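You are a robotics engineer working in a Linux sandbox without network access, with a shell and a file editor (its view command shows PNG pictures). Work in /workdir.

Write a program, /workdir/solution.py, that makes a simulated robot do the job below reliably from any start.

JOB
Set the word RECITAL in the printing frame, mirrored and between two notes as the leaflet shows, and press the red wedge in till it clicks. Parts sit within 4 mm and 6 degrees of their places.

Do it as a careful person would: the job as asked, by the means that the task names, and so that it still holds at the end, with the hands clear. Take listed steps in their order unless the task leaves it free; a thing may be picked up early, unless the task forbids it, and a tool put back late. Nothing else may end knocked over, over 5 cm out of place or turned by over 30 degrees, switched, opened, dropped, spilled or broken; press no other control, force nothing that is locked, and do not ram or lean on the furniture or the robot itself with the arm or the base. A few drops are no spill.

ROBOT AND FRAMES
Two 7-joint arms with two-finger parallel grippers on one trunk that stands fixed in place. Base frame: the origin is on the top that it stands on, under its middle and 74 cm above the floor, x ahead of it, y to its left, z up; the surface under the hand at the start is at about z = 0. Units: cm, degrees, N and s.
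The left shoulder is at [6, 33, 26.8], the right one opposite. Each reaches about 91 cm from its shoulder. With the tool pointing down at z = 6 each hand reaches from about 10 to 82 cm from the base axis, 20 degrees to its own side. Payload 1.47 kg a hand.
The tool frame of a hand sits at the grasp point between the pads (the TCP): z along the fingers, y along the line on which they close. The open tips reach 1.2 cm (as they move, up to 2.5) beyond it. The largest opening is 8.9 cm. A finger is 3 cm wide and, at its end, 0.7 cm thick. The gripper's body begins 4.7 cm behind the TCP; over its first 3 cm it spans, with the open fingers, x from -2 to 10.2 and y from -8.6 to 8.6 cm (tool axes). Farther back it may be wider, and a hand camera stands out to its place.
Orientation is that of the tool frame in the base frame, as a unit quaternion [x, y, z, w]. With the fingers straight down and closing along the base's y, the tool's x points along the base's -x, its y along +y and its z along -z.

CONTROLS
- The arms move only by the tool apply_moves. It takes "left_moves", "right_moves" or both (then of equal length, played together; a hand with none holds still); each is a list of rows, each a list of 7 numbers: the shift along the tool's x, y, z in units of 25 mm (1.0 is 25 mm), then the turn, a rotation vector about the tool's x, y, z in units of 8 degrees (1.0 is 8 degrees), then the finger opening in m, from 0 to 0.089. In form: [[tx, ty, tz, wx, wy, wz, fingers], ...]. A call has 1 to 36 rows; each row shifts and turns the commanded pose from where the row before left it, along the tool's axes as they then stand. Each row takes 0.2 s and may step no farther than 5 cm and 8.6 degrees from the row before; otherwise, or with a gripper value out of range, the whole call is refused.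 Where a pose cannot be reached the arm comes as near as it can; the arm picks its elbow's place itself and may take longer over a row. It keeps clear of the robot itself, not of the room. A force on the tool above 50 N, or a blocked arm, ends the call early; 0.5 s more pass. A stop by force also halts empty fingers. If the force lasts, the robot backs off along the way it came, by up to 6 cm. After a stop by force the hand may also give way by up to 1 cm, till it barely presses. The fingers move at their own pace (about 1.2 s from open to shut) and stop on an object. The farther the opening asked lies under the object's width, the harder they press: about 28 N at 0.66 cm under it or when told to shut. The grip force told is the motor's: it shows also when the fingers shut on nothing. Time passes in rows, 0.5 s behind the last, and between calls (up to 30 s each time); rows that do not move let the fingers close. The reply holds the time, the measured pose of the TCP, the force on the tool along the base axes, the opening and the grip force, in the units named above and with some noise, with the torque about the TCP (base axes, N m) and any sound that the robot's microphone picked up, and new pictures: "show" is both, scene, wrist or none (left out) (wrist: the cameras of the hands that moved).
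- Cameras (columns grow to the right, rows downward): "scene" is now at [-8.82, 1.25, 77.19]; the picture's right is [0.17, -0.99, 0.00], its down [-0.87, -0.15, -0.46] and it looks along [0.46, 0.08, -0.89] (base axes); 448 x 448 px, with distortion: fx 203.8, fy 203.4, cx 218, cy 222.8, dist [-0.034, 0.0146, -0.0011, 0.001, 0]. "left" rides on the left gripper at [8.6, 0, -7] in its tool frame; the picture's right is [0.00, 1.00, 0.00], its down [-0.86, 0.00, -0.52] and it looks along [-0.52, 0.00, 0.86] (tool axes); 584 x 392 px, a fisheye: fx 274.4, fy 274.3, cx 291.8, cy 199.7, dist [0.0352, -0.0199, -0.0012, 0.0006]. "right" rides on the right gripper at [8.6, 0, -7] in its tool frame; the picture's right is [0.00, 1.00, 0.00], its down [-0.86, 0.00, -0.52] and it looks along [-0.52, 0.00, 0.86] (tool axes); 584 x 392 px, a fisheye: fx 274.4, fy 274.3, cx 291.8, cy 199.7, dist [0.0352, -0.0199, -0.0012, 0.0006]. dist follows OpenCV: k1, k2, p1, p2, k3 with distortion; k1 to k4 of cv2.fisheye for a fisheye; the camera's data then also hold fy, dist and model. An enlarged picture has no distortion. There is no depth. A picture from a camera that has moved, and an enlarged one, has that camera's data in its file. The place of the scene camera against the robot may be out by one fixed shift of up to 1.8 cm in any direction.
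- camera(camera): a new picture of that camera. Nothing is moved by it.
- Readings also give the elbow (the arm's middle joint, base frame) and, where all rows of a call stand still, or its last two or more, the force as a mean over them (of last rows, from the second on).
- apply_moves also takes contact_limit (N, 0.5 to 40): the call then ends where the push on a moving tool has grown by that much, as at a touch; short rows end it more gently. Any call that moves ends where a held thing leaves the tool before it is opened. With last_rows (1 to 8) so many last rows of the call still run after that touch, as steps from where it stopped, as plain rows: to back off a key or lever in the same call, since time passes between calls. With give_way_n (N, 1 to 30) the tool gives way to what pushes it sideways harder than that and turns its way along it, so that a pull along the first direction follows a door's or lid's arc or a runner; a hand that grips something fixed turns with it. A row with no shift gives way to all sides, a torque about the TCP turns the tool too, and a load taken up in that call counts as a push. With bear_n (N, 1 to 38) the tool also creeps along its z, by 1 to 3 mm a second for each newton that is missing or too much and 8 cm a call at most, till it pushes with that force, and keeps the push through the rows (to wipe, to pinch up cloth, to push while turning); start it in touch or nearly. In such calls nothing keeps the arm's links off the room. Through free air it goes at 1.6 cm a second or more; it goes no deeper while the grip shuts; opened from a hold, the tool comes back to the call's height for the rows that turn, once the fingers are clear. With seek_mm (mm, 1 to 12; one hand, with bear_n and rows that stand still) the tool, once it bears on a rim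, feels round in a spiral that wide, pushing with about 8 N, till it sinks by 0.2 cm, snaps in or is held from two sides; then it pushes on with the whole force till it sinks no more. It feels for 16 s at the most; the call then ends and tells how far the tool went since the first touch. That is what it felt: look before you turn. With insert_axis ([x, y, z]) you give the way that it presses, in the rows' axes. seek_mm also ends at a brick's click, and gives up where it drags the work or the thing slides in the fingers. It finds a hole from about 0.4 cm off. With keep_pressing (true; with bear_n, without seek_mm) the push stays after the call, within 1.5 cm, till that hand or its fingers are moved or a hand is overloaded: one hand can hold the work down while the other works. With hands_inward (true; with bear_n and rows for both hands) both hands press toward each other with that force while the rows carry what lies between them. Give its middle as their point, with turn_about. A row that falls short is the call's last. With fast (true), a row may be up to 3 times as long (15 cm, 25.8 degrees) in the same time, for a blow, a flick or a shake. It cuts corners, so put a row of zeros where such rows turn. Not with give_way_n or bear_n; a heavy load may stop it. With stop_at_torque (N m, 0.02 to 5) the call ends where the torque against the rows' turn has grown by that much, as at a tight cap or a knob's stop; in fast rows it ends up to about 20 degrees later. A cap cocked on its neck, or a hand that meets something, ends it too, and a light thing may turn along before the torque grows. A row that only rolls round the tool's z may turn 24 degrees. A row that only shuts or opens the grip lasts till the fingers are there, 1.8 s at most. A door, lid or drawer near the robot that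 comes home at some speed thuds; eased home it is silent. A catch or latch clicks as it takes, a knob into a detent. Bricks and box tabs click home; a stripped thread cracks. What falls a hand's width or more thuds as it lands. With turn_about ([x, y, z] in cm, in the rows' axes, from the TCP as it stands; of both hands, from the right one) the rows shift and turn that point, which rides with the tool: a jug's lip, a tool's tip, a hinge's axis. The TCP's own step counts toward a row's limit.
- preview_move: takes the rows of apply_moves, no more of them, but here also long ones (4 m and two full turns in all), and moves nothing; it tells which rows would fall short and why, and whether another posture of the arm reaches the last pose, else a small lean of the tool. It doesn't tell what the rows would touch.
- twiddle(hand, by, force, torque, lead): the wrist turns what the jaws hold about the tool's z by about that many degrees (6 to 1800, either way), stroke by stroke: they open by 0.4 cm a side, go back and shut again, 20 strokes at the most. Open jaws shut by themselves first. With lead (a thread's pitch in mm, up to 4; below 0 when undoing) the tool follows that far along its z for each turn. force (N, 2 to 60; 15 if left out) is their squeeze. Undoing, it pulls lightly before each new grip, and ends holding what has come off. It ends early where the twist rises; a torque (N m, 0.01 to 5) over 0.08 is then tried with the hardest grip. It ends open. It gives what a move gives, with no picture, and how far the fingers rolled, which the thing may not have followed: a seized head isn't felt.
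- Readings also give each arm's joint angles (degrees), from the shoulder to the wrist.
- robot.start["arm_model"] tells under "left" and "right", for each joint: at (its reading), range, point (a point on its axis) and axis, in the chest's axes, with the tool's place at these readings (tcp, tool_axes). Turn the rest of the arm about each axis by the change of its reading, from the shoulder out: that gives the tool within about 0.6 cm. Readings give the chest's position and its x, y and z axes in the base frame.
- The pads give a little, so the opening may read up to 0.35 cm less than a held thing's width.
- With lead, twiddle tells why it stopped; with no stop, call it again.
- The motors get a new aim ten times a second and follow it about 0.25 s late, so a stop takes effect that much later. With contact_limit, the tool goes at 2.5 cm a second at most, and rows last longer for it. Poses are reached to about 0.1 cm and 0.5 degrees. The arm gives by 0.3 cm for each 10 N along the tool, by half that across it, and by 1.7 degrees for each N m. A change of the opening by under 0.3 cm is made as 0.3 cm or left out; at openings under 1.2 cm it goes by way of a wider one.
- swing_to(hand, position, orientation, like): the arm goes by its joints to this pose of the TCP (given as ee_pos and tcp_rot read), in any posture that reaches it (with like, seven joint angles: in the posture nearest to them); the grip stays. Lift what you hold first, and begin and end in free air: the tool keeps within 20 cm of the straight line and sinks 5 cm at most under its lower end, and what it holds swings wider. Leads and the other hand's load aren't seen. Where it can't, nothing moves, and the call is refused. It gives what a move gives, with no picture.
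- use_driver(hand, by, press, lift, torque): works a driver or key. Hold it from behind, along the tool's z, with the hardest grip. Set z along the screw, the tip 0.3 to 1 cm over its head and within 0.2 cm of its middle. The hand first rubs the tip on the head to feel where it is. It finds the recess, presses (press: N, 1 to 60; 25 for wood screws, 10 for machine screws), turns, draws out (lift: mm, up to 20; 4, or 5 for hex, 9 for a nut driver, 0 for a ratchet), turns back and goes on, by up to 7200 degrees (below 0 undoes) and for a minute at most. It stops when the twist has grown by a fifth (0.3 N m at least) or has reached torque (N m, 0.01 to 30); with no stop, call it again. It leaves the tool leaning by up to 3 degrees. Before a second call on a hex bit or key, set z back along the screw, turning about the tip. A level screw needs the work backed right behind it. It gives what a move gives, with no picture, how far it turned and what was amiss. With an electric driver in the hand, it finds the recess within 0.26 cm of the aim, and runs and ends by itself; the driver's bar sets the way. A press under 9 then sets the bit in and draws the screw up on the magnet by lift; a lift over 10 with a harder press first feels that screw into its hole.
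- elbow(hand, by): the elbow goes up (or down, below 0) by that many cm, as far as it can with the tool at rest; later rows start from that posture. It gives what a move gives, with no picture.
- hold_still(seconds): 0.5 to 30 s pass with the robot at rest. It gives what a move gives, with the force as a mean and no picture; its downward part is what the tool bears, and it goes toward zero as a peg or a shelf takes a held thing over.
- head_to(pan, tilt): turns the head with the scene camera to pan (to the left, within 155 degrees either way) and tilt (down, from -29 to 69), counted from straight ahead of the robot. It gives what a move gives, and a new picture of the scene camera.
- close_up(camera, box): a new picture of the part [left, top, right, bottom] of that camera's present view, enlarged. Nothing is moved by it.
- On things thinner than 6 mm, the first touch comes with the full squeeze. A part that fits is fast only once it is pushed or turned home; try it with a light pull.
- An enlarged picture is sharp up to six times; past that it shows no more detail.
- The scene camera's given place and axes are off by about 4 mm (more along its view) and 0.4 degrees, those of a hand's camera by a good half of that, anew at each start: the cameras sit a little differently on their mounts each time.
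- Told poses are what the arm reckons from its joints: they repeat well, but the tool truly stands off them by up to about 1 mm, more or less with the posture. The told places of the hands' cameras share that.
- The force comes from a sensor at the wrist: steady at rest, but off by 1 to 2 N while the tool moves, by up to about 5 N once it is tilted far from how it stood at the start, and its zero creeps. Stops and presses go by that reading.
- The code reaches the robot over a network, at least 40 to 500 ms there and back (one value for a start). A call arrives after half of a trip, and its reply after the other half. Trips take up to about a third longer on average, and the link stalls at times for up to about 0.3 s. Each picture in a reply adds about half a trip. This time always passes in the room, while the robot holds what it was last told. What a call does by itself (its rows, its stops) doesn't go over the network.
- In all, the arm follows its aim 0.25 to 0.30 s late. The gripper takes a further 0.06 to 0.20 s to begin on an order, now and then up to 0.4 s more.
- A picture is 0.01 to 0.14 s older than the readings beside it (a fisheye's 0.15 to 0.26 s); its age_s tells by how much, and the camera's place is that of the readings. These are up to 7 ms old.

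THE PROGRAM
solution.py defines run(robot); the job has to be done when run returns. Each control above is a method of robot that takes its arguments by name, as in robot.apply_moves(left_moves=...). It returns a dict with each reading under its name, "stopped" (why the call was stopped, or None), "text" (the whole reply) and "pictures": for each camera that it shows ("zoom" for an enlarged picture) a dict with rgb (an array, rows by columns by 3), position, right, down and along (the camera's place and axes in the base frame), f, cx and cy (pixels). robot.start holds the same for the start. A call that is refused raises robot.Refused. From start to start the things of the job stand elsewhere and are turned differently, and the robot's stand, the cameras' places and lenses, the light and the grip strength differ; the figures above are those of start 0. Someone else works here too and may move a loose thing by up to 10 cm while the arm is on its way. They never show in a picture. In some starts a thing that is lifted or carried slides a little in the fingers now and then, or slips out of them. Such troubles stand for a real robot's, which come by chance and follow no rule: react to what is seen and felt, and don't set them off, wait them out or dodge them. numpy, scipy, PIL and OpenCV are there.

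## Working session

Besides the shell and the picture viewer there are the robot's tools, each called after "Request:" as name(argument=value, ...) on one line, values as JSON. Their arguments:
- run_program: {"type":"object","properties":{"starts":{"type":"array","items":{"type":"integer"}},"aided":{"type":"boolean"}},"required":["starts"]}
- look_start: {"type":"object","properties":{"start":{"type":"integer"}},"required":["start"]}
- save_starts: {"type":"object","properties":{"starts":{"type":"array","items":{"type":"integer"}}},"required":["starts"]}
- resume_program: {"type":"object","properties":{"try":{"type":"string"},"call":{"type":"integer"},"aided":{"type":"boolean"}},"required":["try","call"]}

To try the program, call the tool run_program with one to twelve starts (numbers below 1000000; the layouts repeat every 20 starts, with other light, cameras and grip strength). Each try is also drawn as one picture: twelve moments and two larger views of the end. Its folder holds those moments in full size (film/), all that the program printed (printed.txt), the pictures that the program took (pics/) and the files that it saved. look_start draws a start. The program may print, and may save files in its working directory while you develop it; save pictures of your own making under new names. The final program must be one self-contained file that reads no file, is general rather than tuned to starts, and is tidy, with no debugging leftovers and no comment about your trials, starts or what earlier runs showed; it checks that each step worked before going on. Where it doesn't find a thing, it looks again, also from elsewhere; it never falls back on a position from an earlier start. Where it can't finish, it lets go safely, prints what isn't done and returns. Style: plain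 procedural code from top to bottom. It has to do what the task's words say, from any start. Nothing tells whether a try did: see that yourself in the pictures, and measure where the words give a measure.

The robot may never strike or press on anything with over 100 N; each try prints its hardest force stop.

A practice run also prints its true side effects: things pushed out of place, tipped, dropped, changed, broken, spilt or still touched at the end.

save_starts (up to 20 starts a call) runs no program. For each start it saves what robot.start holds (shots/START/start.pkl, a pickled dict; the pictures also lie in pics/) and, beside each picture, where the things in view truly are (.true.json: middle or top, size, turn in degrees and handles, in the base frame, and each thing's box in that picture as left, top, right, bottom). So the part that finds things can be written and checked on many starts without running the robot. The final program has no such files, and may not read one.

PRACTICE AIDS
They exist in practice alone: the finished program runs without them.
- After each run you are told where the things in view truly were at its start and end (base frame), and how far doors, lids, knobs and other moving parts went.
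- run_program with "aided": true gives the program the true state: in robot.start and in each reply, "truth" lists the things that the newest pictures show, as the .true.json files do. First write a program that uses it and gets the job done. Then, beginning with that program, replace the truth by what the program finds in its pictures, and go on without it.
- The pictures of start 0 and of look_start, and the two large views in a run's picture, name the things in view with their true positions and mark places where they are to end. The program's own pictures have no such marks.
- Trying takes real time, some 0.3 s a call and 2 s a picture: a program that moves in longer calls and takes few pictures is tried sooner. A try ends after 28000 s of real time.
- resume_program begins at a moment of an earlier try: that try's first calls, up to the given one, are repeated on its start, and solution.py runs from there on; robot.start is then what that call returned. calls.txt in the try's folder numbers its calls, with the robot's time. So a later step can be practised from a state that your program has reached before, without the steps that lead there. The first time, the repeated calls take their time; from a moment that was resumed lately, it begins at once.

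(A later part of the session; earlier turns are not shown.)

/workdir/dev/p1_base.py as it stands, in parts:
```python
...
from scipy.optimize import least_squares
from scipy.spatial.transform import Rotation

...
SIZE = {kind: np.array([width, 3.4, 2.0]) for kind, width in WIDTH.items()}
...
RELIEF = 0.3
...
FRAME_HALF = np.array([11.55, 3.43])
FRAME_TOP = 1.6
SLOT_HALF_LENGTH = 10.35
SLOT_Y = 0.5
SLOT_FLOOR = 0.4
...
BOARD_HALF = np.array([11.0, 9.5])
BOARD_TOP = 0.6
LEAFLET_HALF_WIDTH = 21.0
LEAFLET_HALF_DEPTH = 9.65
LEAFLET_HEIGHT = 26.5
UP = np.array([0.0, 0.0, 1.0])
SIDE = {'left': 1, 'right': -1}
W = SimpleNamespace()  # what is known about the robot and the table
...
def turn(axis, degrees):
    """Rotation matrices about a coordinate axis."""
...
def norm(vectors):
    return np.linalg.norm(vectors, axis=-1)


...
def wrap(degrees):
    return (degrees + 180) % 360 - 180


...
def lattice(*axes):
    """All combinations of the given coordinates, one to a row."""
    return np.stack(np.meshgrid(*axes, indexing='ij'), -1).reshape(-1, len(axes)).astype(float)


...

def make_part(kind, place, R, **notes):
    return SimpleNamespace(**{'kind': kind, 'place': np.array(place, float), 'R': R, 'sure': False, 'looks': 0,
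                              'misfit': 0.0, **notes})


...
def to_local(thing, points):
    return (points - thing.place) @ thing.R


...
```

View /workdir/v/z.png

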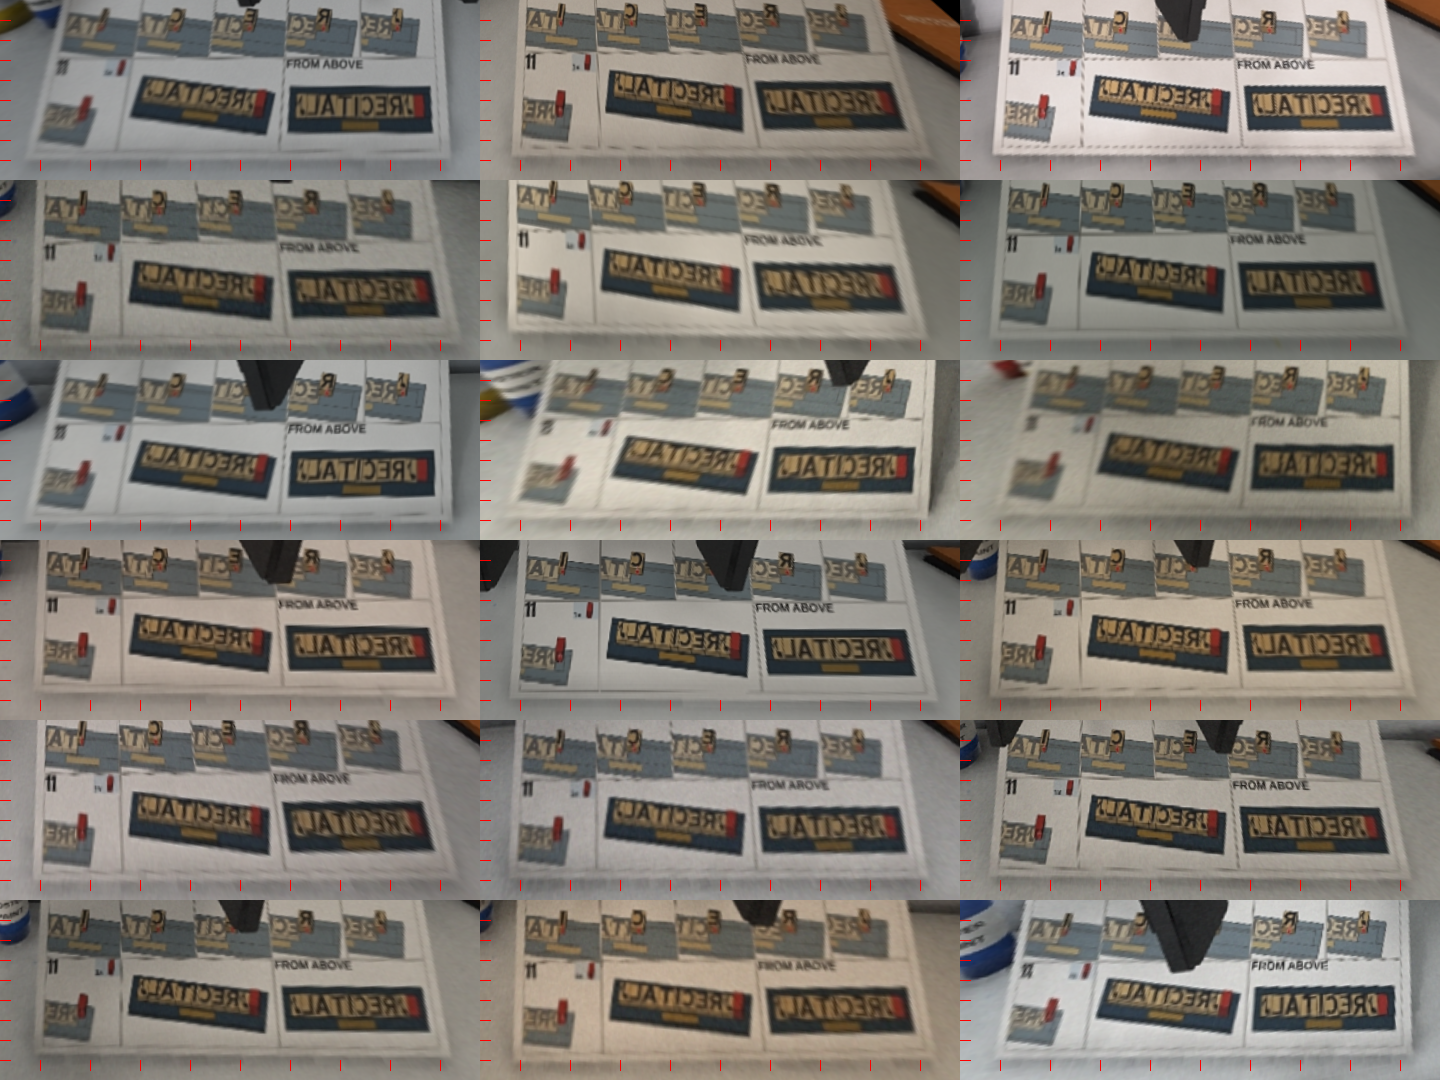

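```bash
cd /workdir; cat > dev/p2_arm.py <<'E'

# ---------------------------------------------------------------- the arms and the room around them

JOINT_LOW = np.array([-175, -116, -175, -3, -175, -95, -175])
JOINT_HIGH = np.array([175, 118, 175, 181, 175, 178, 175])
UPPER_ARM = np.array([5.25, 0, 29.3])
FOREARM = np.array([-7.75, 0, 34.25])
WRIST_TO_TCP = np.array([-7.6, 0, 24.7])
SHOULDER = {hand: np.array([6, 33 * side, 26.8]) for hand, side in SIDE.items()}
JOINT_SIGNS = {hand: np.array([-side, 1, -side, 1, -side, 1, -side]) for hand, side in SIDE.items()}
PARKED = np.array([0, -35, 0, 110, 0, 100, 0.0])
PAD_HALF_WIDTH = 1.5

# Balls (x, y, z, radius) that fill the hand, in its own axes, and the robot's post and arm columns.
HAND_BALLS = np.array([[0, 0, 3, 3], [0, 2.8, -1, 2], [0, -2.8, -1, 2], [0, 5.2, -5, 2.3], [0, -5.2, -5, 2.3],
                       [0, 2, -7.5, 3.3], [0, -2, -7.5, 3.3], [-4, 0, -10, 2.3], [9.2, 0, -8.5, 2.8],
                       [5.5, 0, -11, 2.3], [0, 0, -13.5, 5], [0, 0, -19, 5], [0, 0, -25, 5.5]])
TRUNK_BALLS = np.array([[0, 0, 3, 5], [0, 0, 8, 5], [1.5, 0, 13, 5.5]]
                       + [[-2 - 0.11 * rise, 0, 12 + rise, 4] for rise in range(6, 66, 6)]
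                       + [[6, y, z, 5.6] for y in (33, -33) for z in (1, 5, 9, 13, 17, 21)])


def forward(hand, joints):
    """The tool's pose for joint angles (or rows of them), and the centres of the balls that fill the arm."""
    q = np.moveaxis(joints * JOINT_SIGNS[hand], -1, 0)
    upper = turn(2, q[0]) @ turn(1, q[1]) @ turn(2, q[2])
    fore = upper @ turn(1, q[3])
    last = fore @ turn(2, q[4]) @ turn(1, q[5])
    elbow = SHOULDER[hand] + upper @ UPPER_ARM
    wrist = elbow + fore @ FOREARM
    place, R = wrist + last @ WRIST_TO_TCP, last @ turn(2, q[6] + 180)
    balls = ([SHOULDER[hand] + turn(2, q[0]) @ [0, -4 * SIDE[hand], 0]]
             + [SHOULDER[hand] + share * (elbow - SHOULDER[hand]) for share in (0, 0.33, 0.67, 1)]
             + [elbow + share * (wrist - elbow) for share in (0.25, 0.5, 0.75, 1)]
             + [place + R @ ball[:3] for ball in HAND_BALLS])
    return place, R, np.stack(balls, -2)


RADII = np.concatenate([[6, 6, 6, 6, 7, 5.5, 5.5, 5, 5.5], HAND_BALLS[:, 3]])
FIRST_HAND_BALL = 9


def inverse(hand, place, R):
    """Joint angles that give a pose of the tool, for all angles of the last joint."""
    q7 = np.arange(-168, 169, 3.0)
    last = R @ turn(2, 180 - q7)
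    reach = place - last @ WRIST_TO_TCP - SHOULDER[hand]
    upper, fore = norm(UPPER_ARM), norm(FOREARM)
    in_last = np.einsum('nij,ni->nj', last, reach)
    with np.errstate(invalid='ignore'):
        q4 = np.degrees(np.arccos((norm(reach) ** 2 - upper ** 2 - fore ** 2) / (2 * upper * fore))
                        + np.arctan2(UPPER_ARM[0], UPPER_ARM[2]) - np.arctan2(FOREARM[0], FOREARM[2]))
        in_fore = turn(1, -q4) @ UPPER_ARM + FOREARM
        swing = np.arccos(in_fore[:, 2] / np.hypot(in_last[:, 0], in_last[:, 2]))
    found = []
    for sign in (1, -1):
        q6 = np.degrees(sign * swing - np.arctan2(in_last[:, 0], in_last[:, 2]))
        between = np.einsum('nij,nj->ni', turn(1, q6), in_last)
        q5 = np.degrees(np.arctan2(0, in_fore[:, 0]) - np.arctan2(between[:, 1], between[:, 0]))
        M = last @ turn(1, -q6) @ turn(2, -q5) @ turn(1, -q4)
        for s in (1, -1):
            first = np.degrees([np.arctan2(s * M[:, 1, 2], s * M[:, 0, 2]), s * np.arccos(np.clip(M[:, 2, 2], -1, 1)),
                                np.arctan2(s * M[:, 2, 1], -s * M[:, 2, 0])])
            found.append(np.column_stack([*first, q4, wrap(q5), wrap(q6), q7]))
    joints = np.vstack(found) * JOINT_SIGNS[hand]
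    return joints[((joints > JOINT_LOW + 5) & (joints < JOINT_HIGH - 5)).all(1) & (abs(joints[:, 0]) < 135)]


def leaflet_gap(points):
    """How far points are from the leaflet, which stands like a tent."""
    u, v, z = np.moveaxis(to_local(W.leaflet, points), -1, 0)
    slope = np.arctan2(LEAFLET_HALF_DEPTH, LEAFLET_HEIGHT)
    from_face = (abs(v) - LEAFLET_HALF_DEPTH) * np.cos(slope) + z * np.sin(slope)
    return np.maximum.reduce([abs(u) - LEAFLET_HALF_WIDTH, from_face, z - LEAFLET_HEIGHT])


def clearance(hand, joints, floor):
    """For rows of joint angles: the least gap to the robot, the furniture and a level. The other arm is parked."""
    balls = forward(hand, joints)[2]
    other = 'left' if hand == 'right' else 'right'
    fixed = np.vstack([TRUNK_BALLS, np.column_stack([forward(other, PARKED)[2], RADII + 2])])
    gaps = (cdist(balls[:, 4:].reshape(-1, 3), fixed[:, :3]) - fixed[:, 3]).min(1).reshape(len(balls), -1) - RADII[4:]
    own = norm(balls[:, FIRST_HAND_BALL:, None] - balls[:, None, :5]) - RADII[FIRST_HAND_BALL:, None] - RADII[:5]
    x, y, z = np.moveaxis(balls, -1, 0)
    room = np.minimum(x + 28, 68 - abs(y - W.middle))
    room[:, 4:] = np.minimum(room[:, 4:], z[:, 4:] - floor)
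    if W.leaflet:
        behind = np.maximum(W.leaflet.place[0] - x, z - 19)
        room = np.minimum.reduce([room, leaflet_gap(balls) - 0.3, behind])
    return np.minimum.reduce([gaps.min(1), own.min((1, 2)), (room - RADII).min(1)])


def strain(joints):
    """How awkward postures are."""
    off_easy = (joints - [0, 0, 0, 125, 0, 70, 0]) / [90, 80, 50, 90, 100, 90, 250]
    near_limit = np.maximum(0, 1 - np.minimum(joints - JOINT_LOW, JOINT_HIGH - joints) / 20)
    return (off_easy ** 2).sum(-1) + 2 * (near_limit ** 2).sum(-1)


def postures(hand, place, R, floor):
    """The usable joint angles for a pose, and what each costs."""
    joints = inverse(hand, place, R)
    for refused_hand, refused in W.refused:
        joints = joints[(abs(joints - refused).max(1) > 12) | (refused_hand != hand)]
    if not len(joints):
        return joints, np.zeros(0)
    gaps = clearance(hand, joints, floor)
    return joints[gaps > 0], (strain(joints) + np.maximum(0, 2 - gaps))[gaps > 0]


def find_route(hand, start, goal, floor):
    """Postures through which the arm gets from start to goal in straight joint moves."""
    leeway = min(0, clearance(hand, np.array([start, goal]), floor).min()) - 0.1

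    def is_clear(route):
        return all(clearance(hand, np.linspace(a, b, int(abs(b - a).max() / 3) + 2), floor).min() > leeway
                   for a, b in zip([start] + route, route))

    def length(route):
        return norm(np.diff([start] + route, axis=0) * [1, 1, 1, 1, 0.5, 0.5, 0.2]).sum()

    lift = np.array([0, -1.0, 0, -0.5, 0, 0.5, 0])
    routes = [[goal]] + [[(start + goal) / 2 + by * lift, goal] for by in (5, 12, 24)]
    routes += [[start + by * lift, goal + by * lift, goal] for by in (5, 12, 24)] + [[PARKED, goal]]
    chance = np.random.default_rng(len(W.refused))
    for spread in (0, 10, 20, 35, 50, 60):
        for _ in range(12 * spread):
            vias = start + (goal - start) * chance.uniform([[0], [0.6]], [[0.4], [1]]) + chance.normal(0, spread, (2, 7))
            routes.append([*vias, goal])
        routes = [[np.clip(via, JOINT_LOW + 8, JOINT_HIGH - 8) for via in route[:-1]] + [goal] for route in routes]
        for route in sorted(routes, key=length):
            if clearance(hand, np.array(route), floor).min() > leeway and is_clear(route):
                return route
        routes = []
    return None


def fingertip(opening):
    """How far the fingertips reach beyond the TCP."""
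    return np.sqrt(5.5 ** 2 - (opening / 2 - 0.9) ** 2) - 2.98


def hand_points(opening):
    """Points on the parts of the hand that come near the table, in the tool's axes."""
    across = np.linspace(-PAD_HALF_WIDTH, PAD_HALF_WIDTH, 9)
    finger = np.vstack([lattice(across, opening / 2 + np.array(ys), fingertip(opening) - np.array(zs))
                        for ys, zs in (([0, 0.35, 0.7], [0, 0.4, 0.8]), ([0, 0.65, 1.3], [1.2, 2, 3]), ([1.8], [4, 5]))])
    half = np.vstack([finger, lattice([-1.5, 0, 1.5], [5.5, 6.4, 7.3], [-4.5, -6]),
                      lattice([-2.2, 2.2], range(6), [-4.5]), lattice([-3, 3], range(6), [-7, -9, -11]),
                      lattice([-4.5, 4.5], range(6), [-13, -15, -17]), lattice([-5.7], range(3), [-8, -9.3, -10.6, -11.8]),
                      lattice([7, 8.5, 10], [0, 1.2, 2.4], [-6.4]), lattice([11.2], [0, 1.2, 2.4], [-7.5, -8.5, -10])])
    return np.vstack([half, half * [1, -1, 1]])


def box_gap(thing, middle, half, points):
    """How far points are from a box that is given in a thing's axes."""
    beyond = abs(to_local(thing, points) - middle) - half
    return norm(np.maximum(beyond, 0)) + np.minimum(beyond.max(-1), 0)


def table_gap(points, apart_from=None):
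    """How far points are from the table and all that lies on it."""
    gaps = [points[:, 2], leaflet_gap(points) - 0.7]
    gaps += [box_gap(board, 0, [*BOARD_HALF, BOARD_TOP], points) for board in W.boards]
    in_slot = box_gap(W.frame, [0, SLOT_Y, SLOT_FLOOR + 5], [SLOT_HALF_LENGTH, 1.73, 5], points)
    gaps.append(np.maximum(box_gap(W.frame, 0, [*FRAME_HALF, FRAME_TOP], points), -in_slot))
    for part in known_parts():
        if part is not apart_from:
            doubt = 0 if part.in_row else 0.25
            gaps.append(box_gap(part, RELIEF / 2 * UP, (SIZE[part.kind] + RELIEF * UP) / 2, points) - doubt)
    return np.min(gaps, axis=0)


def known_parts():
    return W.loose + W.row
E
python3 - <<'E'
import re
s=open('/workdir/dev/p1_base.py').read()
s=s.replace("from scipy.spatial.transform","from scipy.spatial.distance import cdist\nfrom scipy.spatial.transform")
s=s.replace("""def make_part(kind, place, R, **notes):
    return SimpleNamespace(**{'kind': kind, 'place': np.array(place, float), 'R': R, 'sure': False, 'looks': 0,
                              'misfit': 0.0, **notes})
""","""def make_part(kind, place, R):
    return SimpleNamespace(kind=kind, place=np.array(place, float), R=R, sure=False, in_row=False)


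def forget(part):
    W.loose = [other for other in W.loose if other is not part]
""")
open('/workdir/dev/p1_base.py','w').write(s)
E
ls runs/00[345]*/pics | head -80; python3 - <<'E'
import pickle
for r in ['003_start0','004_start0','005_start2']:
    try:
        L=pickle.load(open(f'/workdir/runs/{r}/log.pkl','rb'))
        print(r,[(l['tag'],l['hand']) for l in L])
    except Exception as e: print(r,e)
E
```

```text
runs/003_start0/pics:
000_left.json
000_left.png
000_right.json
000_right.png
000_scene.json
000_scene.png
001_scene.json
001_scene.png
002_zoom.json
002_zoom.png
003_zoom.json
003_zoom.png
004_zoom.json
004_zoom.png
005_zoom.json
005_zoom.png
006_zoom.json
006_zoom.png
007_zoom.json
007_zoom.png
008_zoom.json
008_zoom.png
009_zoom.json
009_zoom.png

runs/004_start0/pics:
000_left.json
000_left.png
000_right.json
000_right.png
000_scene.json
000_scene.png
003_right.json
003_right.png
004_right.json
004_right.png
006_zoom.json
006_zoom.png
007_zoom.json
007_zoom.png
010_zoom.json
010_zoom.png
013_zoom.json
013_zoom.png
016_zoom.json
016_zoom.png
018_zoom.json
018_zoom.png
022_zoom.json
022_zoom.png
025_zoom.json
025_zoom.png
027_zoom.json
027_zoom.png
030_zoom.json
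030_zoom.png
032_zoom.json
032_zoom.png
035_zoom.json
035_zoom.png
037_right.json
037_right.png
037_scene.json
037_scene.png
038_right.json
038_right.png

runs/005_start2/pics:
000_left.json
000_left.png
000_right.json
000_right.png
000_scene.json
000_scene.png
192_zoom.json
192_zoom.png
194_zoom.json
194_zoom.png
197_zoom.json
003_start0 [Errno 2] No such file or directory: '/workdir/runs/003_start0/log.pkl'
004_start0 [('leaf', 'right'), ('leaf', 'right'), ('wedge180', 'right'), ('wedge90', 'right'), ('wedge0', 'right'), ('wedge-90', 'right'), ('frame', 'right'), ('frameR', 'right'), ('frameR', 'right'), ('frameL', 'right'), ('frameL', 'right'), ('frameL', 'right')]
005_start2 [('letter c top', 'right'), ('letter c obl', 'right'), ('letter e top', 'right'), ('letter e obl', 'right'), ('letter l top', 'right'), ('letter a top', 'left'), ('letter a obl', 'left'), ('letter f top', 'left'), ('letter f obl', 'left'), ('letter i top', 'left'), ('letter i obl', 'left'), ('letter r top', 'left'), ('letter r obl', 'left'), ('letter t top', 'left'), ('music top', 'left'), ('music obl', 'left')]
```

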